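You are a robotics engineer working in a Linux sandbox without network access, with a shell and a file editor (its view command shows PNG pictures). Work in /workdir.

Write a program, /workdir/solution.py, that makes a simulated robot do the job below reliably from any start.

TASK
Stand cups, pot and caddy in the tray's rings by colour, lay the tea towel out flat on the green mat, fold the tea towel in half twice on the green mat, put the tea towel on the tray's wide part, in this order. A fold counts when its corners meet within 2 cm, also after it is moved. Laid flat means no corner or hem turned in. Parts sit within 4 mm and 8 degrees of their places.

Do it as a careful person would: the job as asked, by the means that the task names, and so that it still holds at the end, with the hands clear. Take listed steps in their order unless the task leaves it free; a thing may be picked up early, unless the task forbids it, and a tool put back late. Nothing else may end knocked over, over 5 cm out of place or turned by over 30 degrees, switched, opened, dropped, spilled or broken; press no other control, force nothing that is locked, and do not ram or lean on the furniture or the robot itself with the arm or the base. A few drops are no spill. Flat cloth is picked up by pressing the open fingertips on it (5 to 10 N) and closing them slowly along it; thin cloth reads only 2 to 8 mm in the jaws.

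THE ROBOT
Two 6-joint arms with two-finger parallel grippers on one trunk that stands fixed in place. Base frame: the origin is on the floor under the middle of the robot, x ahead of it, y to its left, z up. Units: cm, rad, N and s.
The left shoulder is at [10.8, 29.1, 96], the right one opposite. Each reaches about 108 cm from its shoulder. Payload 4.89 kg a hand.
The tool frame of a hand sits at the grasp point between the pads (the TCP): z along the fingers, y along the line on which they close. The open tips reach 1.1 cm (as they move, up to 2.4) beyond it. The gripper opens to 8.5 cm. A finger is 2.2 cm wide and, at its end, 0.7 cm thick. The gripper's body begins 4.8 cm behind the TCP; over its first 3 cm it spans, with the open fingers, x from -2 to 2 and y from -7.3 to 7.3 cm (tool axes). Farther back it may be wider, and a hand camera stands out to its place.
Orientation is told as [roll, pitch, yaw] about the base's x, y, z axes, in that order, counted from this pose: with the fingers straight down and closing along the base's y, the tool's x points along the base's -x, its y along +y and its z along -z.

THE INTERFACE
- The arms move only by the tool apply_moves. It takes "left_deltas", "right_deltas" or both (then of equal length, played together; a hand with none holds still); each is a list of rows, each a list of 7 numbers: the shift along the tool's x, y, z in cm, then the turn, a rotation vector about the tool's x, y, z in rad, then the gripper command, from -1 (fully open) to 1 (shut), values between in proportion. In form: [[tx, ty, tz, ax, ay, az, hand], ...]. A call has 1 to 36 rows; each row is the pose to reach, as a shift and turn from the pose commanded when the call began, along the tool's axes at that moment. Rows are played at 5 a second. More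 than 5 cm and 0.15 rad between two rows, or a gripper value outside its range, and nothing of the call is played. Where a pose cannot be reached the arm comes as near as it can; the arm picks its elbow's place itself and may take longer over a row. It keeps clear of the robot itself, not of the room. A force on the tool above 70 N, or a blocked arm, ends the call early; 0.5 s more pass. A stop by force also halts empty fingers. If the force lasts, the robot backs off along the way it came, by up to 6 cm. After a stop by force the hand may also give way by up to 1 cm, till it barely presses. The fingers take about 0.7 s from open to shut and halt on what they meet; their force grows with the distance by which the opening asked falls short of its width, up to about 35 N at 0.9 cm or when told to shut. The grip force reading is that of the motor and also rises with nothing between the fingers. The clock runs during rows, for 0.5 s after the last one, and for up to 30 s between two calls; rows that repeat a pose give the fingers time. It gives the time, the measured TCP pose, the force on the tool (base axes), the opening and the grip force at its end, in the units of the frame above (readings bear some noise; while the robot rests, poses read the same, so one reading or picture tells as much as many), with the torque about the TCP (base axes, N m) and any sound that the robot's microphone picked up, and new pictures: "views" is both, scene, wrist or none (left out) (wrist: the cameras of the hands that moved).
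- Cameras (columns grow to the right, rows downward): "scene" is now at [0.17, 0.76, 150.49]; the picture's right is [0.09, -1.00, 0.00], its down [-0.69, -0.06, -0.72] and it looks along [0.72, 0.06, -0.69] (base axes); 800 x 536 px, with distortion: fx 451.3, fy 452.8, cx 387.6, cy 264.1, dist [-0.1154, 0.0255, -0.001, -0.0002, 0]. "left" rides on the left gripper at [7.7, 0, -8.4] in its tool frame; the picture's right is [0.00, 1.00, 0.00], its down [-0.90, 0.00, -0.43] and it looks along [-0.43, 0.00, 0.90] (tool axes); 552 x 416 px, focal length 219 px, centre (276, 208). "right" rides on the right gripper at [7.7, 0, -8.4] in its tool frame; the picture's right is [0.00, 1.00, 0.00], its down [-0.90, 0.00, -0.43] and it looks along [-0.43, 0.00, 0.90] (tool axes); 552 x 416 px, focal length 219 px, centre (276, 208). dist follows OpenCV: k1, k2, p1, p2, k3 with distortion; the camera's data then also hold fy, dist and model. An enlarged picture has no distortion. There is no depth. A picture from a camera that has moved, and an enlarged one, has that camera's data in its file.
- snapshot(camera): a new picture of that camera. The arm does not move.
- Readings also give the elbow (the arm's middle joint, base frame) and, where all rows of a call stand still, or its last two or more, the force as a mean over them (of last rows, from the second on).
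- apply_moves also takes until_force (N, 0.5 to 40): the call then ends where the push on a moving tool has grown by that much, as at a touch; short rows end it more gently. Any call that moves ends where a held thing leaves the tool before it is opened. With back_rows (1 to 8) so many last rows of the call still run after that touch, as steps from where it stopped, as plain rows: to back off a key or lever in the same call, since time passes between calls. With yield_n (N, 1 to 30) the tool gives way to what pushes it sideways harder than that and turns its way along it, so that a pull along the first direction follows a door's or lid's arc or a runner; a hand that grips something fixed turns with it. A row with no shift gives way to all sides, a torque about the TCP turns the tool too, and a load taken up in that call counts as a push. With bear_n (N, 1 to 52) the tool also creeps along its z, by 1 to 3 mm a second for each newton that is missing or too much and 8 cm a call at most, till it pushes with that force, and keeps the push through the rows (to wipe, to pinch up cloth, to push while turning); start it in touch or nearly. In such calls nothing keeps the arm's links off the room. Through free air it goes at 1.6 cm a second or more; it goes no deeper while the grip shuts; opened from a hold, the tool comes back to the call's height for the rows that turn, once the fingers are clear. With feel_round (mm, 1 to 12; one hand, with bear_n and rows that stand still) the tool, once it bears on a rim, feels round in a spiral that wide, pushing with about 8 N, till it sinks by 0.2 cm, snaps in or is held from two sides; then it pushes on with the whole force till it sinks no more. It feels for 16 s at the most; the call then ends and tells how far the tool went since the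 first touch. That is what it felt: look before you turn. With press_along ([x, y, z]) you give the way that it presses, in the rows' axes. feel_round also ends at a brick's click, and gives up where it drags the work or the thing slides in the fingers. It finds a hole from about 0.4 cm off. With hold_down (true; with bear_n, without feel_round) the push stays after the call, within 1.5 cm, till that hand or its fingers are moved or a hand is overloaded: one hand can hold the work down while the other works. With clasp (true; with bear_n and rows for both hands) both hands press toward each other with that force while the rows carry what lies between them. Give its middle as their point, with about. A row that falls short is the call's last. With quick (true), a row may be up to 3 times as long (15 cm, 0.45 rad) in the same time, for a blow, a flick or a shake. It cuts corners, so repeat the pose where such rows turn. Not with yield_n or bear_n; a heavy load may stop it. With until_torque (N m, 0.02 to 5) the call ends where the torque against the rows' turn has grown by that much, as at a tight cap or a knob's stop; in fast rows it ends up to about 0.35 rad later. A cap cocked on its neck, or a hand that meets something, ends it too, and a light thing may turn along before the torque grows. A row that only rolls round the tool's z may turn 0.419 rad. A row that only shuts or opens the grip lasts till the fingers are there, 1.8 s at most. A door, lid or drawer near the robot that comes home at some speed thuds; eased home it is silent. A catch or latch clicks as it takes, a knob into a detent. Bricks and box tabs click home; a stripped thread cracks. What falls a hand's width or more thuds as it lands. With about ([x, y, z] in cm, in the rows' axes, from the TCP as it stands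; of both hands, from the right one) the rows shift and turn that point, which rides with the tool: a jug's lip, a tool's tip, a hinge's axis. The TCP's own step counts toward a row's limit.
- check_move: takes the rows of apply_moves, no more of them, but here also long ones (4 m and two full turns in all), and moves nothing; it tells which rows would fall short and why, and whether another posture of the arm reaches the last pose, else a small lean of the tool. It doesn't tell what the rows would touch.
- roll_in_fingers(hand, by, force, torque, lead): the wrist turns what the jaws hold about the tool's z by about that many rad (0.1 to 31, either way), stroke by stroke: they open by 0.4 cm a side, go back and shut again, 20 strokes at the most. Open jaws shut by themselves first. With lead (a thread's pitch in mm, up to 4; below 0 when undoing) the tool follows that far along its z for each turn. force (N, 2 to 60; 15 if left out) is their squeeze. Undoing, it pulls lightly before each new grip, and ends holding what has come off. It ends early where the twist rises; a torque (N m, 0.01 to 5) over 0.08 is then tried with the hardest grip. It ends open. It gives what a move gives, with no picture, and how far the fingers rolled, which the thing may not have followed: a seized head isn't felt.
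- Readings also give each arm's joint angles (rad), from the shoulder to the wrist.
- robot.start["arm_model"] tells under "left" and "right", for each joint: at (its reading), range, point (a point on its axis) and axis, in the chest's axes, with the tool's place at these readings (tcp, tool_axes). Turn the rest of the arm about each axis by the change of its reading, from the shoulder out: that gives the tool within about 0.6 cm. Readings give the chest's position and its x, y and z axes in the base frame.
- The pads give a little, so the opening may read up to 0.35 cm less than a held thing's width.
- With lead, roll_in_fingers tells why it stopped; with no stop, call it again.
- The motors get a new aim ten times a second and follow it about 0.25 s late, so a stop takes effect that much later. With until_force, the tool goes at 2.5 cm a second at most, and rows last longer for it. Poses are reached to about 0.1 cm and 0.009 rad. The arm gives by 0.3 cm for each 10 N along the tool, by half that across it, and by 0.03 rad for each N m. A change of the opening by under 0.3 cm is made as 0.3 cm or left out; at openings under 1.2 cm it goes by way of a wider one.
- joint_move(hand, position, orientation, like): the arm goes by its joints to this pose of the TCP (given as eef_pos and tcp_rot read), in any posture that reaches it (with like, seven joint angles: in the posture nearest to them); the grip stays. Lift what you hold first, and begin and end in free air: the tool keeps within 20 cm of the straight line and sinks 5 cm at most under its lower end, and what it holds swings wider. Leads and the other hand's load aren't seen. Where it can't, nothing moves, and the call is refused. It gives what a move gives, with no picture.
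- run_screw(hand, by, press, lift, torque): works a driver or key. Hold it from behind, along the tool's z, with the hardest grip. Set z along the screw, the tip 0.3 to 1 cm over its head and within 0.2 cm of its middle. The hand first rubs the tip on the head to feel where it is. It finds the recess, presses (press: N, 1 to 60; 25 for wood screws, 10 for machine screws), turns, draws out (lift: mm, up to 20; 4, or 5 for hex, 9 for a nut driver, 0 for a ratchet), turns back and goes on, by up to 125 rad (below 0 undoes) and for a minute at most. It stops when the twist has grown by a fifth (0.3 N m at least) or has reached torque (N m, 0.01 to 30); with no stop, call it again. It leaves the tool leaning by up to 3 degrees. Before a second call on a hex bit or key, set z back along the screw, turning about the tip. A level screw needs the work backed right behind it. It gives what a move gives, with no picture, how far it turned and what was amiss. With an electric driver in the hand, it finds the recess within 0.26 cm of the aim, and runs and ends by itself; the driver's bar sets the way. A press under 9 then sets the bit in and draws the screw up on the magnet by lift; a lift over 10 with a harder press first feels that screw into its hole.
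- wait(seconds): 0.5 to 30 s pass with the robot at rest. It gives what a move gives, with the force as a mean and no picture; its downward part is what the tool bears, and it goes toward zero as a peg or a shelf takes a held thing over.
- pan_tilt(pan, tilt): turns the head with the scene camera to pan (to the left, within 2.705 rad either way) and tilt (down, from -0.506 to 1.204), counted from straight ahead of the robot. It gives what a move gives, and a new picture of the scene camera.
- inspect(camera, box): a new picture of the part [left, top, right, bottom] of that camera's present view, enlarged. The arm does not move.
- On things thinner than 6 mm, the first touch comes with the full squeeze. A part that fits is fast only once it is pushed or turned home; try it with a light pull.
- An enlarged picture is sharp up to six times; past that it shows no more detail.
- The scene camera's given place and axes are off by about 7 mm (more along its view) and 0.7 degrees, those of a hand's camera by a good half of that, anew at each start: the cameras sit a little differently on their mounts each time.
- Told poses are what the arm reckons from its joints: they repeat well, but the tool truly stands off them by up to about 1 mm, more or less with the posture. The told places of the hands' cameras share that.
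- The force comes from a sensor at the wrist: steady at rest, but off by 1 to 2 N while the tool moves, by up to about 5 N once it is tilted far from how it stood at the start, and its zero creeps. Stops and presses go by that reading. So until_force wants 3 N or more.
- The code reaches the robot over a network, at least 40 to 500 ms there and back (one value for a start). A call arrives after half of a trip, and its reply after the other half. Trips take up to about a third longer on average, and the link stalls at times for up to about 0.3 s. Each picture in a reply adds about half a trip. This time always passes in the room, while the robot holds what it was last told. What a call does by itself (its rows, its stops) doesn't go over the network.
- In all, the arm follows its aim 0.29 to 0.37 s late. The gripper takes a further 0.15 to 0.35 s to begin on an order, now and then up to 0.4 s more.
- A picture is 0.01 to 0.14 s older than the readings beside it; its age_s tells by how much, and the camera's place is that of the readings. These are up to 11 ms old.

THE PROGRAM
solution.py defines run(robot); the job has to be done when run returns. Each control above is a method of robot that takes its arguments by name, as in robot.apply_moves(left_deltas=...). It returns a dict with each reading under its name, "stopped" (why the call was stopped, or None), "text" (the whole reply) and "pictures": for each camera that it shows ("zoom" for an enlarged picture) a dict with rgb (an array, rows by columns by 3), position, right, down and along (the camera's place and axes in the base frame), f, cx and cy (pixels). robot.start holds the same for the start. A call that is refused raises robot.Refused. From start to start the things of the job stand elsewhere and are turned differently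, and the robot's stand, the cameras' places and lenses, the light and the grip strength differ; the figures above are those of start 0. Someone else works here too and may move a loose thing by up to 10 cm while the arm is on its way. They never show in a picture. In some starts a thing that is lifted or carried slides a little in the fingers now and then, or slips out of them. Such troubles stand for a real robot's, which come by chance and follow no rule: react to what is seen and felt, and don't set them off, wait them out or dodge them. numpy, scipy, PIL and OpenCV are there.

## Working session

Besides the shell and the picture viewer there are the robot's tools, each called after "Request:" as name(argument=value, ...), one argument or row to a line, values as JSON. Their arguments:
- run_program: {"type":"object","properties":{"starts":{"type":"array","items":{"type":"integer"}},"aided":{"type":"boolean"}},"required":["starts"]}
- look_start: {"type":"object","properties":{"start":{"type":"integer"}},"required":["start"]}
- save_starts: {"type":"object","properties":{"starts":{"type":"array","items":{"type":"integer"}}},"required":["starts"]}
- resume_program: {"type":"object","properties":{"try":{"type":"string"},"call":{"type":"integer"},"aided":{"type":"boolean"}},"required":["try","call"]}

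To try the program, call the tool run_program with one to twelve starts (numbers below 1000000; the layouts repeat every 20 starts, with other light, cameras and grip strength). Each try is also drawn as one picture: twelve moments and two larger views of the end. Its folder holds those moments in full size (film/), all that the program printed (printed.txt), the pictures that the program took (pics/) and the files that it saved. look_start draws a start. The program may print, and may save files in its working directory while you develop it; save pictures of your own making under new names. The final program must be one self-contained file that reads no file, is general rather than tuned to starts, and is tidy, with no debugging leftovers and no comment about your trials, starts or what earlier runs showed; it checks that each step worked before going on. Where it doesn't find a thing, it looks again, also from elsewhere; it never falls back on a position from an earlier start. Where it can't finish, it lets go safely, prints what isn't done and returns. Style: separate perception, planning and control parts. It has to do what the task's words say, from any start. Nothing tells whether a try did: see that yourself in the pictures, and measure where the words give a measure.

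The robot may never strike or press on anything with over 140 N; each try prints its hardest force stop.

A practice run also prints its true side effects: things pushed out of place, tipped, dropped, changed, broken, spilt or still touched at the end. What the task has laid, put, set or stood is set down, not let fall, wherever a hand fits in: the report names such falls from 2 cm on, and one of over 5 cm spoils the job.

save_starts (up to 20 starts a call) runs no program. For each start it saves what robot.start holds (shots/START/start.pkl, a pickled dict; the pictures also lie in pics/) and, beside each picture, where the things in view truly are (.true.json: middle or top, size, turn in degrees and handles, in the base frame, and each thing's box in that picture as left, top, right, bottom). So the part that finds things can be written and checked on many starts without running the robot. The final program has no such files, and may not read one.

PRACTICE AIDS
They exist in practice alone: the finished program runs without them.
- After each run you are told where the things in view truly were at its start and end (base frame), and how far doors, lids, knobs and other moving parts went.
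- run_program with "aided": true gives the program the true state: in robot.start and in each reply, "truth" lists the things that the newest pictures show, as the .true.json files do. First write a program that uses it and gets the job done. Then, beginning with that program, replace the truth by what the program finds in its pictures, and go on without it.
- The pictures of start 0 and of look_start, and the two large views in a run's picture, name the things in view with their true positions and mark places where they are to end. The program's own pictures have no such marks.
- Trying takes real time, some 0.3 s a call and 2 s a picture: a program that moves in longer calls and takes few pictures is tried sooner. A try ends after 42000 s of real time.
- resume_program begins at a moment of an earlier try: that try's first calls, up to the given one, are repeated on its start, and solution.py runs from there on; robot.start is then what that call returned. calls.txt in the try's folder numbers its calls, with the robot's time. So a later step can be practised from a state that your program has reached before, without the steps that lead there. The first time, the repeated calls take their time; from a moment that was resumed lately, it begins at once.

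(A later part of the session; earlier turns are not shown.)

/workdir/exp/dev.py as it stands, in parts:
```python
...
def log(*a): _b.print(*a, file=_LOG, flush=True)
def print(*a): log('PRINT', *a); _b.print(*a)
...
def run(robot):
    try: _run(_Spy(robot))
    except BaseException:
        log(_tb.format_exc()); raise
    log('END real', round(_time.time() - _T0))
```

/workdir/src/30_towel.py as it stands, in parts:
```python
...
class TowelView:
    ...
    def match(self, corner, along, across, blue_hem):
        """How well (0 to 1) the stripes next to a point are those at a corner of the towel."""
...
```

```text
truly, at the end (base frame, cm): tea tray middle [92.3, 36.1, 73.0], turned 80.0 degrees; small tea cup middle [100.4, 24.3, 75.2], turned -85.0 degrees; small tea cup middle [93.8, 25.6, 75.2], turned -77.0 degrees; sugar pot middle [87.1, 26.8, 75.4], turned -95.0 degrees; tea caddy middle [80.5, 28.0, 75.4], turned -87.0 degrees; tea towel middle [70.2, -39.6, 85.6], its own corners [[84.4, -41.0, 75.2], [56.6, -42.4, 76.4], [56.2, -38.4, 75.4], [84.0, -40.9, 75.1]], 7% lying open; green mat top [79.0, -15.2, 72.0], turned -90.0 degrees; tray's wide part top [92.9, 39.8, 72.6], turned 80.0 degrees; yellow t-shirt middle [87.2, -62.8, 75.8], its own corners (two of the hem, then the upper outer ends) [[85.0, -65.8, 72.5], [86.0, -60.0, 72.5], [84.0, -53.4, 72.5], [91.6, -67.8, 72.5]], the middle of its top edge [87.7, -59.3, 78.4], 17% lying open; folded yellow t-shirt middle [63.8, -61.4, 75.1], turned 1.0 degrees; shirt basket middle [86.7, -61.7, 74.7], turned -90.0 degrees; folded yellow t-shirt middle [63.5, -61.6, 73.0], turned -1.0 degrees
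he caddy is no longer where it was.
Looking again: the fingers did not catch the towel.
Beginning anew with the towel: the folded towel's corners do not meet.
Looking again: the fingers did not catch the towel.
Traceback (most recent call last):
  File "solution.py", line 2385, in run
    try: _run(_Spy(robot))
         ~~~~^^^^^^^^^^^^^
  File "solution.py", line 2208, in run
    fold_onto_tray(rig, table, tea_set)
    ~~~~~~~~~~~~~~^^^^^^^^^^^^^^^^^^^^^
  File "solution.py", line 2380, in fold_onto_tray
    try: _ft(rig, table, ts); log('CYCLE DONE', _spread())
         ~~~^^^^^^^^^^^^^^^^
  File "solution.py", line 2311, in g
    return f(*a, **k)
  File "solution.py", line 2173, in fold_onto_tray
    packet = fold_second(rig, table, fold_first(rig, table, flat))
                                     ~~~~~~~~~~^^^^^^^^^^^^^^^^^^
  File "solution.py", line 2311, in g
    return f(*a, **k)
  File "solution.py", line 2100, in fold_first
    fold_at(rig, table, pinches, last, LEFTWARD, math.pi, TOWEL_LENGTH / 2 - 0.7, LEANS[0])
    ~~~~~~~^^^^^^^^^^^^^^^^^^^^^^^^^^^^^^^^^^^^^^^^^^^^^^^^^^^^^^^^^^^^^^^^^^^^^^^^^^^^^^^^
  File "solution.py", line 2088, in fold_at
    carry_cloth(rig, hold.paths(hold.lifting(first, bearing, table.z, hang + 2.8)), STEADY)
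    ~~~~~~~~~~~^^^^^^^^^^^^^^^^^^^^^^^^^^^^^^^^^^^^^^^^^^^^^^^^^^^^^^^^^^^^^^^^^^^^^^^^^^^^
  File "solution.py", line 2343, in g
    r = f(rig, *a, **k); snap(rig, name); return r
                         ~~~~^^^^^^^^^^^
  File "solution.py", line 2339, in snap
    rig.picture('scene', pts); log('SNAP', tag, np.array(TRUTH['tea towel']['own_corners']).tolist(), _spread(), [rig.opening(h) for h in HANDS], [np.round(t, 1).tolist() for t in tips])
    ~~~~~~~~~~~^^^^^^^^^^^^^^
  File "solution.py", line 1570, in picture
    return self.call("inspect", camera=camera, box=box)["pictures"]["zoom"]
           ~~~~~~~~~^^^^^^^^^^^^^^^^^^^^^^^^^^^^^^^^^^^
  File "solution.py", line 1455, in call
    return getattr(self.robot, control)(**arguments)
           ~~~~~~~~~~~~~~~~~~~~~~~~~~~~^^^^^^^^^^^^^
  File "solution.py", line 2233, in call
    if _time.time() - _T0 > CAP[0]: raise RuntimeError('dev time cap')
                                    ^^^^^^^^^^^^^^^^^^^^^^^^^^^^^^^^^^
RuntimeError: dev time cap

start 59: the program crashed; ended at 939 s after 382 calls; force stops 0; side effects: tea towel is still touched; picture: runs/023_start59/film.png
truly, at the start (base frame, cm): tea tray middle [87.9, 36.3, 73.0], turned 4.0 degrees; small tea cup middle [64.8, 13.1, 74.6], turned -96.0 degrees; small tea cup middle [86.3, 15.5, 74.6], turned 170.0 degrees; sugar pot middle [58.2, 20.8, 74.8], turned -97.0 degrees; tea caddy middle [78.4, 15.7, 74.8], turned -80.0 degrees; tea towel middle [62.6, 39.0, 74.1], its own corners [[57.5, 51.0, 72.1], [55.3, 44.6, 72.1], [70.4, 27.6, 74.8], [69.5, 28.8, 73.2]], 22% lying open; green mat top [79.0, -15.2, 72.0], turned -90.0 degrees; tray's wide part top [91.7, 36.5, 72.6], turned 4.0 degrees; teapot lid middle [87.9,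 75.3, 86.9], turned 110.0 degrees; teapot middle [88.0, 75.0, 79.9], turned 110.0 degrees; microfibre cloth middle [60.1, 82.9, 74.3], its own corners [[42.4, 98.7, 74.3], [44.5, 66.4, 74.3], [76.8, 67.8, 74.4], [74.7, 100.0, 74.3]], 100% lying open
truly, at the end (base frame, cm): tea tray middle [87.9, 36.3, 73.0], turned 4.0 degrees; small tea cup middle [78.5, 25.3, 75.2], turned -96.0 degrees; small tea cup middle [78.1, 32.2, 75.2], turned 157.0 degrees; sugar pot middle [77.7, 39.0, 75.4], turned -98.0 degrees; tea caddy middle [77.1, 45.8, 75.4], turned -82.0 degrees; tea towel middle [66.1, -15.1, 72.3], its own corners [[80.3, -36.6, 72.1], [51.9, -35.9, 72.1], [54.0, 6.6, 74.0], [78.8, 5.2, 72.1]], 94% lying open; green mat top [79.0, -15.2, 72.0], turned -90.0 degrees; tray's wide part top [91.7, 36.5, 72.6], turned 4.0 degrees; folded yellow t-shirt middle [63.8, -61.4, 75.1], turned 1.0 degrees; folded yellow t-shirt middle [63.5, -61.6, 73.0], turned -1.0 degrees; shirt basket middle [86.7, -61.7, 74.7], turned -90.0 degrees; yellow t-shirt middle [87.2, -62.8, 75.8], its own corners (two of the hem, then the upper outer ends) [[85.0, -65.8, 72.5], [86.0, -60.0, 72.5], [84.0, -53.4, 72.5], [91.6, -67.8, 72.5]], the middle of its top edge [87.7, -59.3, 78.4], 17% lying open
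truly, parts that move: window handle turns from 0 (shut) to 90 (open) degrees: 0 at the start, 0 to 0 on the way, 0 at the end
ceback (most recent call last):
  File "<frozen runpy>", line 203, in _run_module_as_main
  File "<frozen runpy>", line 88, in _run_code
  File "solution.py", line 2385, in run
    try: _run(_Spy(robot))
         ~~~~^^^^^^^^^^^^^
  File "solution.py", line 2208, in run
    fold_onto_tray(rig, table, tea_set)
    ~~~~~~~~~~~~~~^^^^^^^^^^^^^^^^^^^^^
  File "solution.py", line 2380, in fold_onto_tray
    try: _ft(rig, table, ts); log('CYCLE DONE', _spread())
         ~~~^^^^^^^^^^^^^^^^
  File "solution.py", line 2311, in g
    return f(*a, **k)
  File "solution.py", line 2171, in fold_onto_tray
    flat = lay_flat(rig, table, tea_set)
  File "solution.py", line 2334, in lay_flat
    SNAP[0] = False; r = _lf(rig, table, ts); SNAP[0] = True; log('FLAT', np.array(TRUTH['tea towel']['own_corners']).tolist()); tlog('flat'); return r
                         ~~~^^^^^^^^^^^^^^^^
  File "solution.py", line 2054, in lay_flat
    ways.append(open_further(rig, table, towel, misses, ways))
                ~~~~~~~~~~~~^^^^^^^^^^^^^^^^^^^^^^^^^^^^^^^^^
  File "solution.py", line 2311, in g
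    return f(*a, **k)
  File "solution.py", line 2012, in open_further
    return spread_out(rig, table, pinches, way)
  File "solution.py", line 2311, in g
    return f(*a, **k)
  File "solution.py", line 1980, in spread_out
    release_cloth(rig, HANDS, table.clear_z)
    ~~~~~~~~~~~~~^^^^^^^^^^^^^^^^^^^^^^^^^^^
  File "solution.py", line 1644, in release_cloth
    rig.move({hand: [pose.shifted(-5.0 * pose.axes[:, 2])]
    ~~~~~~~~^^^^^^^^^^^^^^^^^^^^^^^^^^^^^^^^^^^^^^^^^^^^^^
              for hand in hands for pose in [rig.pose(hand)]}, 2.0)
              ^^^^^^^^^^^^^^^^^^^^^^^^^^^^^^^^^^^^^^^^^^^^^^^^^^^^^
  File "solution.py", line 1499, in move
    if paths and not self.play(path_rows(paths, pace)):
                     ~~~~~~~~~^^^^^^^^^^^^^^^^^^^^^^^^
  File "solution.py", line 1486, in play
    self.reply = self.call("apply_moves", **deltas, **options)
                 ~~~~~~~~~^^^^^^^^^^^^^^^^^^^^^^^^^^^^^^^^^^^^
  File "solution.py", line 1455, in call
    return getattr(self.robot, control)(**arguments)
           ~~~~~~~~~~~~~~~~~~~~~~~~~~~~^^^^^^^^^^^^^
  File "solution.py", line 2233, in call
    if _time.time() - _T0 > CAP[0]: raise RuntimeError('dev time cap')
                                    ^^^^^^^^^^^^^^^^^^^^^^^^^^^^^^^^^^
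RuntimeError: dev time cap
```

```bash
cd /workdir
python3 - <<'E'
s=open('/workdir/exp/dev.py').read()
s=s.replace("log(_tb.format_exc()); raise","log(_tb.format_exc()); _b.print('DEV-EXC', _tb.format_exc().splitlines()[-1]); raise SystemExit(1)")
open('/workdir/exp/dev.py','w').write(s)
E
cat > tmp/st.sh <<'E'
#!/bin/bash
# st.sh RUN: towel-stage summary
python3 - "$@" <<'P'
import sys,re
L=open(f'/workdir/runs/{sys.argv[1]}/log.txt').read().split('\n'); on=False; real=0; act=''
for l in L:
    m=re.match(r'\s*\d+ real +(\d+)',l)
    if m: real=int(m[1])
    if 'VARIANT' in l: print(l)
    if 'STAGE fold_onto_tray' in l: on=True
    if not on: continue
    m=re.match(r'STAGE (fetch|spread|slide|fold_f|fold_s|tow|free)',l)
    if m: act+=m[1]+' '
    if '> plan_lift' in l: act+='lift '
    if '> plan_squaring' in l: act+='square '
    m=re.search(r'> plan_spread .*array\(\[ ?(-?1)',l)
    if m: act+='way'+m[1]+' '
    m=re.search(r'> pull_taut ([\d.]+)',l)
    if m: act+='span%.1f '%float(m[1])
    if l.startswith('PRINT'): act+='!'+l.split(': ',1)[-1][:38]+'! '
    m=re.search(r'> look_at_\w+ (top\d+) area (\d+) (.*)SPREAD(.*)',l)
    if m:
        a=int(m[2]); det=re.sub(r'(\.\d)\d',r'\1',m[3]) if a>1000 or 'fold' in act or 'tow' in act else ''
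        print(real,act,m[1],a,re.sub(' +',' ',det+(m[4] if 'fold' in act or 'tow' in act or a>1240 else ''))); act=''
P
E
for s in 22 24 26 29 35; do echo "== $s"; tmp/st.sh 023_start$s; done
```

```text
== 22
VARIANT 1 f1 6.0 f2 6.0 lean2 0.6
566  top1 0 
945 fetch  top2 478 
1369 way-1 spread span47.5  top3 534 
1652 way1 spread span40.2  top4 1146 [ 81.6 -16.4] d[27.1 26.2] b[42.5 42.9] skew 1.7 dir 88 mf 2.5 
1715 slide  top5 1266 [ 76.4 -15.8] d[28.8 29.3] b[43.4 43.0] skew 1.9 dir 91 mf 2.0 [29.2 26.1 40. 42.7 52.2 47. ]
1777 slide  top6 1282 [ 81.2 -16.3] d[29.3 29.5] b[42.9 43.5] skew 1.5 dir 94 mf 2.2 [29.3 26.7 40.5 42.4 52.4 47.5]
1839 slide  top7 1274 [ 74.9 -17.0] d[29.2 29.3] b[43.2 43.3] skew 1.7 dir 91 mf 2.1 [29.2 26.7 40.3 42.6 52.5 47.3]
2069 way1 spread span40.1  top8 1271 [ 82.0 -15.5] d[28.6 29.5] b[43.1 43.7] skew 1.5 dir 89 mf 2.3 [27.9 26.3 40.6 42.3 52.1 46.8]
2129 slide  top9 1279 [ 75.9 -15.3] d[29.1 29.3] b[43.4 43.5] skew 1.3 dir 91 mf 2.1 [28.8 26.3 40.5 42.9 52.3 47.5]
2187 slide  top10 1286 [ 81.2 -15.9] d[29.4 29.4] b[42.9 43.7] skew 1.1 dir 94 mf 2.2 [29.1 26.8 40.6 42.5 52.3 47.7]
2252 slide  top11 1281 [ 75.0 -16.4 ] d[29.3 29.3] b[43.4 43.4] skew 1.5 dir 91 mf 2.0 [29.1 26.8 40.3 43. 52.5 47.7]
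2482 way1 spread span40.2  top12 1190 [ 81.2 -15.4] d[25.7 28.7] b[43.5 43.4] skew 2.6 dir 88 mf 2.2 
2544 slide  top13 1281 [ 76.1 -15.1] d[29.2 29.3] b[43.5 43.4] skew 1.2 dir 91 mf 2.1 [29.3 26.4 40.4 42.9 52.4 47.7]
2603 slide  top14 1288 [ 81.9 -15.2] d[29.3 29.4] b[43.1 43.8] skew 1.2 dir 91 mf 2.2 [29.3 26.7 40.7 42.5 52.5 47.7]
2665 slide  top15 1285 [ 75.7 -15.3] d[29.3 29.3] b[43.5 43.5] skew 1.2 dir 91 mf 2.1 [29.4 26.8 40.5 43. 52.6 47.9]
2889 way1 spread span40.1  top16 1183 [ 81.1 -15.3] d[26.1 28.0] b[43.5 43.4] skew 2.1 dir 89 mf 2.2 
2950 slide  top17 1281 [ 76.0 -15.0] d[29.2 29.3] b[43.5 43.5 ] skew 1.3 dir 91 mf 2.1 [29.3 26.2 40.4 43. 52.3 47.6]
3002 slide  top18 1291 [ 80.6 -15.8] d[29.5 29.4] b[43.2 43.6] skew 0.9 dir 95 mf 2.2 [29.3 26.8 40.7 42.8 52.5 47.9]
3061 slide  top19 1281 [ 74.3 -16.5] d[29.3 29.3 ] b[43.4 43.4] skew 1.2 dir 91 mf 2.1 [29.2 26.8 40.6 43. 52.6 47.9]
3302 way1 spread span40.6  top20 1190 [ 81.0 -15.4] d[26.1 28.4] b[43.2 43.6] skew 2.1 dir 89 mf 2.2 
3362 slide  top21 1281 [ 75.8 -15.2] d[29.2 29.3] b[43.5 43.5] skew 1.2 dir 91 mf 2.1 [29.3 26.2 40.4 43. 52.4 47.7]
3421 slide  top22 1291 [ 80.2 -16.1] d[29.6 29.1] b[43.4 43.7] skew 0.8 dir 96 mf 2.2 [29.3 26.4 40.8 43. 52.4 48.1]
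3480 slide  top23 1284 [ 73.9 -16.9] d[29.3 29.3] b[43.4 43.5] skew 1.1 dir 92 mf 2.1 [29.2 26.6 40.6 43. 52.5 47.8]
3724 way1 spread span40.5  top24 1195 [ 81.2 -15.2] d[25.7 29. ] b[43.5 43.4] skew 2.6 dir 88 mf 2.2 
3788 slide  top25 1280 [ 75.8 -14.9] d[29.2 29.2] b[43.5 43.5] skew 1.1 dir 91 mf 2.1 [29.3 26.3 40.5 43.1 52.4 47.8]
3845 slide  top26 1287 [ 81.1 -15.2] d[29.4 29.4] b[43.1 43.7] skew 0.8 dir 93 mf 2.3 [29.4 26.8 40.8 42.6 52.6 47.8]
3912 slide  top27 1283 [ 74.7 -15.5] d[29.2 29.3] b[43.4 43.5] skew 1.2 dir 91 mf 2.0 [29.3 26.8 40.5 43.1 52.7 47.9]
4161 way1 spread span40.2  top28 1189 [ 81.1 -15.5] d[25.8 28.6] b[43.4 43.4] skew 2.5 dir 88 mf 2.2 
4234 slide  top29 1282 [ 76.0 -15.3 ] d[29.2 29.3] b[43.6 43.4] skew 1.3 dir 91 mf 2.0 [29.2 26.3 40.5 43.1 52.4 47.7]
4301 slide  top30 1290 [ 80.9 -15.8] d[29.5 29.3] b[43.2 43.7] skew 0.8 dir 94 mf 2.2 [29.3 26.7 40.8 42.9 52.6 48. ]
4367 slide  top31 1285 [ 74.6 -16.1 ] d[29.4 29.3] b[43.5 43.5] skew 1.2 dir 92 mf 2.1 [29.3 26.7 40.7 43.1 52.7 47.9]
4661 way1 spread span40.4  top32 1190 [ 81.0 -15.3] d[26.2 28.4] b[43.2 43.5] skew 2.0 dir 88 mf 2.3 
4728 slide  top33 1283 [ 75.8 -15.1] d[29.2 29.3] b[43.4 43.7] skew 1.1 dir 91 mf 2.2 [29.2 26.2 40.6 43. 52.4 47.7]
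4802 slide  top34 1286 [ 81.2 -15.4] d[29.4 29.5] b[42.9 43.7] skew 1.0 dir 93 mf 2.3 [29.4 26.7 40.8 42.6 52.6 47.7]
4878 slide  top35 1285 [ 74.8 -15.5] d[29.3 29.4] b[43.5 43.4] skew 1.3 dir 92 mf 2.1 [29.4 26.7 40.4 43.1 52.7 47.7]
5176 way1 spread span40.4  top36 1184 [ 81.2 -15.3] d[26.1 28.4] b[43.1 43.5] skew 2.4 dir 89 mf 2.3 
5251 slide  top37 1284 [ 76.1 -15.3] d[29.2 29.3] b[43.5 43.6] skew 1.3 dir 91 mf 2.1 [29.2 26.1 40.6 42.8 52.3 47.6]
5315 slide  top38 1291 [ 80.6 -15.9] d[29.5 29.2] b[43.4 43.7] skew 0.8 dir 95 mf 2.2 [29.2 26.3 40.8 42.9 52.3 47.9]
5390 slide  top39 1284 [ 74.3 -16.5] d[29.3 29.2] b[43.5 43.6] skew 1.2 dir 92 mf 2.1 [29.3 26.5 40.7 43.1 52.5 47.9]
5682 way1 spread span40.2  top40 1181 [ 81.1 -15.4] d[26.3 27.6] b[43.6 43.4] skew 1.7 dir 89 mf 2.1 
5765 slide  top41 1281 [ 76.0 -15.1] d[29.1 29.3] b[43.5 43.5] skew 1.4 dir 91 mf 2.1 [29.1 26.1 40.5 42.7 52.2 47.5]
5850 slide  top42 1286 [ 80.8 -15.5 ] d[29.5 29.2] b[43.1 43.8] skew 0.8 dir 94 mf 2.3 [29.3 26.7 40.9 42.5 52.6 47.7]
5927 slide  top43 1282 [ 74.5 -16.0] d[29.2 29.2] b[43.3 43.7] skew 1.2 dir 91 mf 2.1 [29.1 26.6 40.8 42.8 52.6 47.8]
== 24
VARIANT 2 f1 4.3 f2 8.4 lean2 0.6
617  top1 0 
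1020 fetch  top2 457 
1346 way-1 spread span41.3  top3 1028 [ 76.5 -13.8] d[24.3 27.4] b[37.8 42.3] skew 2.6 dir 87 mf 3.9 
1409 slide  top4 1219 [ 80.0 -14.6] d[26.3 30.4] b[41.4 43.7] skew 2.3 dir 92 mf 1.1 
1472 slide  top5 1069 [ 75.7 -15.3] d[22.8 26.2] b[43.1 43.1] skew 0.9 dir 88 mf 1.0 
1715 way1 spread span40.0  top6 1261 [ 86.7 -15.5] d[29.5 27.7] b[43.5 43.7] skew 0.4 dir 91 mf 1.5 [27. 25.6 43.5 41.9 50.4 49.9]
1765 slide  top7 1295 [ 80.7 -15.6] d[29.3 29.4] b[43.6 43.7] skew 0.7 dir 90 mf 0.9 [27.5 29.5 43.4 42. 52.5 50.1]
1821 slide  top8 1297 [ 83.9 -17.3] d[29.3 29.3] b[43.6 43.8] skew 0.5 dir 99 mf 1.0 [27.8 29.7 43.5 41.9 52.5 50.4]
1884 slide  top9 1263 [ 77.9 -18.4] d[29.6 27.8] b[43.4 43.7] skew 1.7 dir 92 mf 1.1 [27.6 29.6 43.4 41.9 52.6 50.1]
2126 way1 spread span40.7  top10 1184 [ 86.2 -15.7] d[26.9 26.9] b[43.5 43.6] skew 0.7 dir 90 mf 1.1 
2177 slide  top11 1294 [ 81.2 -15.7] d[29.2 29.6] b[43.3 43.8] skew 1.0 dir 90 mf 1.2 [27.5 29.6 43.5 41.4 52.6 49.6]
2233 slide  top12 1295 [ 84.1 -17.1] d[29.3 29.3] b[43.5 43.9] skew 0.5 dir 99 mf 1.0 [27.7 29.6 43.6 41.7 52.6 50.1]
2285 slide  top13 1279 [ 78.1 -18.1] d[29.9 28.3] b[43.5 43.4] skew 1.7 dir 92 mf 1.2 [27.7 29.6 43.2 41.8 52.6 49.8]
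2524 way-1 spread span40.4  top14 1191 [ 77.1 -15.3] d[26.6 27.7] b[43.7 43.2] skew 0.1 dir 90 mf 1.4 
2581 slide  top15 1296 [ 80.7 -16.4] d[29.5 29.3] b[43.8 43.4] skew 0.3 dir 95 mf 1.4 [27.6 29.5 43.1 42.1 52.3 50.1]
2642 slide  top16 1135 [ 76.3 -17.3] d[25.9 25.8] b[43.8 43.1] skew 0.7 dir 90 mf 1.4 
2695 slide  top17 1298 [ 79.7 -18.4] d[29.6 29.2] b[43.8 43.5] skew 0.4 dir 96 mf 1.4 [27.7 29.6 43.2 42.2 52.5 50.3]
2917 way1 spread span40.3  top18 1194 [ 86.1 -15.5] d[27.2 26.9] b[43.5 43.7] skew 0.7 dir 90 mf 1.1 
2970 slide  top19 1292 [ 81. -15.6] d[29.2 29.6] b[43.4 43.7] skew 1.0 dir 90 mf 1.3 [27.6 29.5 43.4 41.5 52.5 49.8]
3021 slide  top20 1297 [ 84.4 -17.2] d[29.4 29.3] b[43.6 43.8] skew 0.5 dir 100 mf 1.3 [27.6 29.2 43.6 41.9 52.4 50.1]
3073 slide  top21 1279 [ 78.3 -18.2] d[29.7 28.6] b[43.5 43.4] skew 1.6 dir 93 mf 1.3 [27.5 29.4 43. 41.8 52.4 49.7]
3283 way-1 spread span40.4  top22 1155 [ 77.7 -15.1 ] d[25.8 26.5 ] b[43.6 43.6] skew 0.8 dir 90 mf 1.4 
3332 slide  top23 1298 [ 81.0 -16.2] d[29.5 29.3] b[43.8 43.4] skew 0.6 dir 95 mf 1.5 [27.7 29.2 43.2 42. 52.4 50. ]
3390 slide  top24 1142 [ 76.4 -17.1] d[26.0 25.9] b[43.7 43.3] skew 0.7 dir 90 mf 1.4 
3443 slide  top25 1295 [ 79.5 -18.9 ] d[29.7 29.1 ] b[43.9 43.5] skew 0.7 dir 98 mf 1.5 [27.6 29.4 43.2 42.2 52.4 50.1]
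3690 way1 spread span40.6  top26 1185 [ 86.4 -15.5] d[26.7 26.9] b[43.7 43.7] skew 0.9 dir 90 mf 1.2 
3746 slide  top27 1294 [ 81.4 -15.5] d[29.1 29.6] b[43.6 43.7] skew 1.0 dir 90 mf 1.2 [27.7 29.6 43.3 41.7 52.5 50. ]
3806 slide  top28 1296 [ 84.6 -17.0] d[29.3 29.3] b[43.6 43.9] skew 0.4 dir 99 mf 1.0 [28. 29.5 43.4 41.8 52.4 50.4]
3863 slide  top29 1288 [ 78.4 -18.0] d[29.4 29.3] b[43.7 43.3] skew 1.0 dir 93 mf 1.2 [27.8 29.6 43. 42. 52.5 50. ]
4124 way1 spread span40.6  top30 1202 [ 86.4 -15.5] d[27.1 27.3] b[43.5 43.8] skew 0.9 dir 90 mf 1.4 
4187 slide  top31 1298 [ 81.2 -15.6] d[29.3 29.6] b[43.4 43.9 ] skew 1.0 dir 90 mf 0.9 [28.7 29.4 43.4 41.8 52.4 50.7]
4241 square  top32 1305 [ 81.1 -15.6 ] d[29.4 29.7 ] b[43.6 43.8] skew 0.0 dir 90 mf 0.9 [28.6 29.4 43.6 42.3 52.3 51.3]
4534 fold_f !the left arm fell short of a pose.! free  top33 664 [ 80.5 -17.2] d[29.8 29.9] b[21.9 21.9] skew 0.2 dir 91 mf 0.5 [28.4 29.6 0.5 1.4 29.4 28.6]
4681 way-1 spread !the fingers did not catch the towel.! free  top34 630 [ 80.9 -16.8 ] d[29.0 29.6] b[21.3 21.0] skew 1.6 dir 91 mf 0.3 [28.4 29. 0.6 0.8 28.8 28.6]
5080 way-1 spread span32.3  top35 771 
5283 way1 spread !the fingers did not catch the towel.! free  top36 773 [76.6 -7.8] d[36.0 23.2] b[25.7 29.1] skew 9.5 dir 103 mf 1.6 [27.4 22.5 40.7 20.5 46.8 16.8]
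5667 way1 spread span38.5  top37 854 
== 26
VARIANT 3 f1 6.0 f2 6.0 lean2 0.6
695  top1 0 
1117 fetch  top2 483 
1438 way-1 spread span40.4  top3 1124 [ 72.3 -19.7] d[25.4 26.0] b[43.2 43.2] skew 0.7 dir 88 mf 1.4 
1495 slide  top4 1285 [ 76.8 -20.1] d[29.5 29.3] b[43.1 43.4] skew 0.9 dir 90 mf 0.5 [29.1 29.4 42.8 43. 52.7 51.2]
1543 square  top5 1299 [ 76.7 -20.1 ] d[29.4 29.6] b[43.5 43.5] skew 0.2 dir 91 mf 0.4 [29.1 29.6 43.2 43.6 52.8 52. ]
1836 fold_f  top6 618 [ 75.2 -16.6] d[29.6 30.0] b[20.2 20.4] skew 0.3 dir 89 mf 0.4 [29.4 29.7 0.5 0.6 30. 29.1]
2175 fold_s  top7 348 [ 69.1 -16.5] d[18.5 15.3 ] b[20.2 20.4] skew 0.3 dir 92 mf 0.5 [1.1 3.2 1.2 3.3 4.4 0.1]
2179 !the folded towel's corners do not meet! free  top8 348 [ 69.0 -16.5] d[18.5 15.3 ] b[20.2 20.4] skew 0.3 dir 92 mf 0.5 [1.1 3.2 1.2 3.3 4.4 0.1]
2443 lift  top9 526 
2763 way1 spread span43.2  top10 981 
2829 slide  top11 1129 [ 75.8 -25.0] d[22.4 31.5] b[43.7 41.5] skew 7.6 dir 91 mf 3.3 
2893 slide  top12 1137 [ 81.3 -25.2] d[21.5 31.8] b[44.9 40.7] skew 1.9 dir 97 mf 2.3 
2954 slide  top13 1167 [ 76.2 -25.6] d[27.1 29.9] b[43.3 40.3] skew 0.5 dir 96 mf 6.1 
3207 way1 spread span43.1  top14 964 
3276 slide  top15 1140 [ 75.9 -22.5] d[22.5 31.5] b[43.9 41.8] skew 8.0 dir 93 mf 2.8 
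3342 slide  top16 1165 [ 81.7 -22.9] d[22.0 31.7] b[43.6 44.0] skew 6.1 dir 96 mf 1.8 
3403 slide  top17 1195 [ 76.2 -23.5] d[26.9 29.8] b[42.5 43.4] skew 4.3 dir 95 mf 5.2 
3665 way-1 spread span40.8  top18 1132 [ 72.6 -19.3 ] d[26.0 25.7] b[42.8 43.4] skew 1.6 dir 90 mf 1.7 
3727 slide  top19 1275 [ 77.2 -19.2] d[29.2 29.2] b[42.8 43.6] skew 1.9 dir 89 mf 0.5 [28.9 29.2 43.1 42.1 52.4 50.7]
3780 square  top20 1298 [ 77.2 -19.0] d[29.4 29.4 ] b[43.7 43.7] skew 0.4 dir 90 mf 0.4 [29. 29.4 43.3 43.1 52.3 52. ]
4141 fold_f  top21 616 [ 75.1 -16.8] d[29.7 29.7] b[20.3 20.4] skew 0.0 dir 90 mf 0.4 [29.3 29.7 0.4 0.4 29.6 29.4]
4556 fold_s  top22 311 [ 68.1 -16.7] d[15.0 14.9 ] b[20.2 20.6] skew 0.9 dir 89 mf 0.4 [1. 0.3 0.9 0.7 1.1 0.4]
5045 tow  top23 252 [96.8 26.5] d[14.2 15.7] b[18.4 15.5] skew 3.0 dir 89 mf 1.5 [3.2 1.6 1.7 0.6 3.3 1.6]
== 29
VARIANT 4 f1 4.3 f2 6.0 lean2 0.6
568  top1 0 
888 fetch  top2 492 
1230 way-1 spread span40.2  top3 638 
1542 way-1 spread span37.4  top4 619 
1849 way1 spread span37.2  top5 1107 [ 82.0 -12.0] d[30.4 25.1] b[40.0 40.2] skew 3.5 dir 90 mf 2.9 
1913 slide  top6 1249 [ 76.6 -11.3] d[29.5 29.5] b[42.6 42.2] skew 2.1 dir 90 mf 4.1 [28.9 24.4 39.4 42.2 52.1 44.9]
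1969 slide  top7 1259 [ 82.4 -11.5] d[29.2 29.4] b[42.6 43.3] skew 1.7 dir 91 mf 3.9 [29.3 25. 40.1 42. 52.4 45.6]
2022 slide  top8 1273 [ 75.2 -11.1] d[29.3 29.3] b[43.5 43.0] skew 1.5 dir 94 mf 3.2 [29.1 25.2 39.9 43. 52.6 46.2]
2156 way1 spread !the fingers did not catch the towel.! free  top9 1249 [ 76.3 -10.7] d[28.7 28.8] b[43.3 43.3] skew 2.2 dir 95 mf 3.2 [28.3 24.4 40.3 42.8 52.3 45.7]
2449 way1 spread !stopped in row 6 (right hand): the hel! free  top10 515 
2825 way-1 spread span35.6  top11 572 
3117 way1 spread span40.4  top12 775 
3324 way1 lift  top13 467 
3620 way-1 spread span47.9  top14 506 
3986 way-1 spread span50.3 !the towel slipped out of the fingers.! free  top15 462 [73.5 -6.6] d[15.5 32.6] b[50.8 28.5] skew 36.3 dir 123 mf 11.2 [26.6 5.6 40.3 19.4 45.5 14. ]
4382 way-1 spread span47.9  top16 489 
4685 way1 spread span40.5  top17 1225 [81.3 -8.4] d[28.6 28.7] b[42.2 43.1] skew 2.4 dir 88 mf 2.6 
4752 slide  top18 1240 [75.2 -8.1] d[29.0 28.9] b[42.6 42.6] skew 3.1 dir 90 mf 2.2 
4832 slide  top19 1253 [81.4 -8.2] d[29.2 28.9] b[42.4 43.4 ] skew 2.4 dir 90 mf 2.4 [29.6 26. 40.5 41.8 52.4 46.6]
4909 slide  top20 1257 [75.4 -8.4] d[29.1 28.8] b[43.1 43.1 ] skew 2.3 dir 89 mf 2.1 [29.6 26.1 40.5 42.7 52.7 47.1]
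5207 way1 spread span40.1  top21 1254 [82.1 -8.8] d[29.2 28.7] b[42.5 43.5] skew 2.1 dir 90 mf 2.3 [29.1 25.7 40.8 41.8 52.5 46.4]
5284 slide  top22 1263 [76.1 -9.0] d[29.3 28.8] b[43.1 43.3] skew 2.2 dir 89 mf 2.1 [29.2 26.2 40.5 42.5 52.8 46.7]
5348 slide  top23 1269 [82.1 -9.3] d[29.4 29.1] b[43.0 43.3 ] skew 1.9 dir 90 mf 2.2 [29.6 26.4 40.6 42.6 52.8 47.2]
5411 slide  top24 1270 [76.0 -9.6] d[29.3 29.0] b[43.4 43.0] skew 1.9 dir 89 mf 2.1 [29.5 26.4 40.2 43. 52.8 47.2]
5689 way1 spread span40.5  top25 1255 [81.5 -9. ] d[29.3 28.7] b[42.7 43.5] skew 1.9 dir 89 mf 2.4 [28.9 25.8 40.8 41.8 52.4 46.4]
5766 slide  top26 1265 [75.4 -9.1 ] d[29.3 28.8] b[43.1 43.3] skew 1.9 dir 89 mf 2.1 [29.1 26.2 40.5 42.6 52.7 46.9]
5845 slide  top27 1269 [81.5 -9.2] d[29.5 28.8] b[43.1 43.4] skew 1.8 dir 89 mf 2.3 [29.5 26.4 40.8 42.5 52.7 47.3]
5928 slide  top28 1269 [75.5 -9.5 ] d[29.3 29.0] b[43.2 43.1] skew 1.9 dir 89 mf 2.1 [29.4 26.4 40.4 42.9 52.8 47.2]
== 35
VARIANT 5 f1 6.0 f2 8.4 lean2 0.6
848  top1 0 
1184 fetch  top2 481 
1496 way-1 spread span45.3  top3 622 
1731 way1 spread span39.6  top4 1163 [ 81.9 -25.5] d[26.9 26.5] b[42.6 43.2] skew 2.1 dir 88 mf 1.9 
1787 slide  top5 1274 [ 76.8 -25.1] d[29.1 29.4] b[43.1 43.1] skew 2.1 dir 90 mf 0.6 [28.5 28.5 42.9 42.3 52.3 50.2]
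1830 square  top6 1303 [ 76.8 -25.2] d[29.4 29.7] b[43.4 43.7] skew 0.4 dir 91 mf 0.6 [28.7 29. 43.6 42.8 52.4 51.5]
2110 fold_f  top7 689 [ 74.9 -16.9] d[31.7 29.7] b[23.6 21.0] skew 0.6 dir 87 mf 2.6 [28.9 29.1 2.6 4. 31.6 26.4]
2113 !the folded towel's corners do not meet! free  top8 688 [ 74.8 -16.9] d[31.7 29.8 ] b[23.5 21.0] skew 0.6 dir 87 mf 2.5 [28.9 29.1 2.6 4. 31.6 26.4]
2471 way-1 spread span33.9  top9 817 
2798 way1 spread span31.8  top10 1162 [ 81.1 -28.3] d[27. 27.0] b[42.1 43.3 ] skew 0.2 dir 90 mf 2.5 
2847 slide  top11 1264 [ 76.1 -28.2] d[29.1 29.4] b[42.7 43.1] skew 1.0 dir 90 mf 2.1 [27.7 29.5 42.5 38.4 52.2 46.5]
2904 slide  top12 1268 [ 79.4 -29.4] d[29.4 29.1] b[43.1 43.2] skew 0.1 dir 98 mf 2.4 [27.5 29.3 43.1 39. 52.2 47.4]
2958 slide  top13 1251 [ 73.1 -30.4 ] d[29.6 28.8] b[43.6 42.0] skew 0.2 dir 92 mf 2.8 [27.3 29.6 42.7 39.1 52.5 46.8]
3202 way1 spread span38.2  top14 1179 [ 80.8 -26.7] d[26.5 27.1] b[43.7 43.2] skew 0.8 dir 90 mf 0.8 
3249 slide  top15 1282 [ 75.8 -26.8] d[29.1 29.5] b[43.4 43.2] skew 1.0 dir 90 mf 1.1 [27.5 29.3 43.1 41.4 52.3 49.4]
3294 slide  top16 1290 [ 79.6 -28.4] d[29.5 29.2] b[43.4 43.5 ] skew 0.4 dir 98 mf 1.2 [27.5 29.1 43.4 41.7 52.3 49.9]
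3348 slide  top17 1277 [ 73.3 -29.5] d[29.3 29.2] b[43.4 43.2] skew 1.0 dir 92 mf 1.2 [27.2 29.4 43. 41.6 52.2 49.4]
3584 way1 spread span39.6  top18 1181 [ 81.1 -25.6 ] d[26.5 26.9] b[43.5 43.5] skew 0.9 dir 91 mf 1.4 
3635 slide  top19 1280 [ 76.0 -25.8] d[29.1 29.3] b[43.2 43.5] skew 1.0 dir 89 mf 1.2 [27.5 29.3 43.3 41.3 52.4 49.4]
3691 slide  top20 1289 [ 79.8 -27.3] d[29.5 29.1] b[43.4 43.5] skew 0.4 dir 98 mf 1.2 [27.7 29.1 43.4 41.6 52.3 49.9]
3742 slide  top21 1278 [ 73.5 -28.3] d[29.4 29.2] b[43.4 43.1] skew 0.9 dir 92 mf 1.2 [27.5 29.4 42.9 41.6 52.3 49.4]
3974 way-1 spread span40.0  top22 1265 [ 73.0 -24.0] d[28.8 29.4 ] b[43.6 42.5] skew 0.6 dir 90 mf 1.4 [26.7 28.9 42.7 41.8 52. 49.1]
4032 slide  top23 1287 [ 77.4 -24.9 ] d[29.4 29.2 ] b[43.6 43.3] skew 0.6 dir 94 mf 1.3 [27.5 29. 43.1 41.8 52.4 49.6]
4095 slide  top24 1197 [ 72.1 -25.7 ] d[27.4 27.0] b[43.7 43.1] skew 0.9 dir 90 mf 1.3 
4159 slide  top25 1290 [ 76.3 -26.3] d[29.4 29.3] b[43.5 43.4] skew 0.7 dir 93 mf 1.2 [27.7 29.5 43.2 41.9 52.5 49.9]
4429 way-1 spread span40.0  top26 1163 [ 72.5 -24.2] d[26.7 26.2] b[43.6 43.3] skew 0.7 dir 90 mf 1.3 
4489 slide  top27 1289 [ 77.1 -24.6 ] d[29.5 29.2] b[43.6 43.3] skew 0.8 dir 91 mf 1.3 [27.5 29.2 43.1 41.9 52.6 49.6]
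4544 slide  top28 1189 [ 72.1 -24.8] d[27.1 26.9] b[43.7 43.2] skew 0.7 dir 90 mf 1.3 
4608 slide  top29 1291 [ 75.9 -25.5] d[29.5 29.3] b[43.5 43.4] skew 0.8 dir 94 mf 1.2 [27.6 29.5 43. 41.8 52.4 49.9]
4914 way-1 spread span40.0  top30 1160 [ 72.6 -24.5] d[25.6 26.9] b[43.9 43.0] skew 0.1 dir 91 mf 2.0 
4980 slide  top31 1286 [ 76.2 -25.2] d[29.4 29.2] b[43.5 43.3] skew 0.6 dir 94 mf 1.3 [27.5 29.2 42.9 41.7 52.3 49.5]
5054 slide  top32 1148 [ 71.5 -25.7] d[26.5 25.7] b[43.8 43.2] skew 0.9 dir 90 mf 1.4 
5122 slide  top33 1290 [ 75.4 -26.5] d[29.4 29.4] b[43.6 43.3] skew 0.7 dir 94 mf 1.2 [27.7 29.4 42.9 41.9 52.5 49.7]
5409 way1 spread span40.4  top34 1178 [ 81.6 -25.7] d[25.9 27.3] b[43.5 43.6] skew 1.5 dir 91 mf 1.6 
5479 slide  top35 1279 [ 76.5 -25.8] d[28.9 29.3] b[43.3 43.7] skew 1.4 dir 90 mf 1.0 [27.6 29. 43.2 41.3 52.3 49.3]
5529 square  top36 1293 [ 76.5 -25.7] d[29.0 29.5] b[43.5 43.8] skew 0.2 dir 91 mf 1.0 [27.7 29.1 43.5 41.6 52. 50.3]
5876 fold_f  top37 619 [ 75.5 -16.4 ] d[29.6 29.8] b[20.5 20.6 ] skew 0.0 dir 90 mf 0.7 [27.9 29.4 0.6 1.7 29.1 28.1]
```

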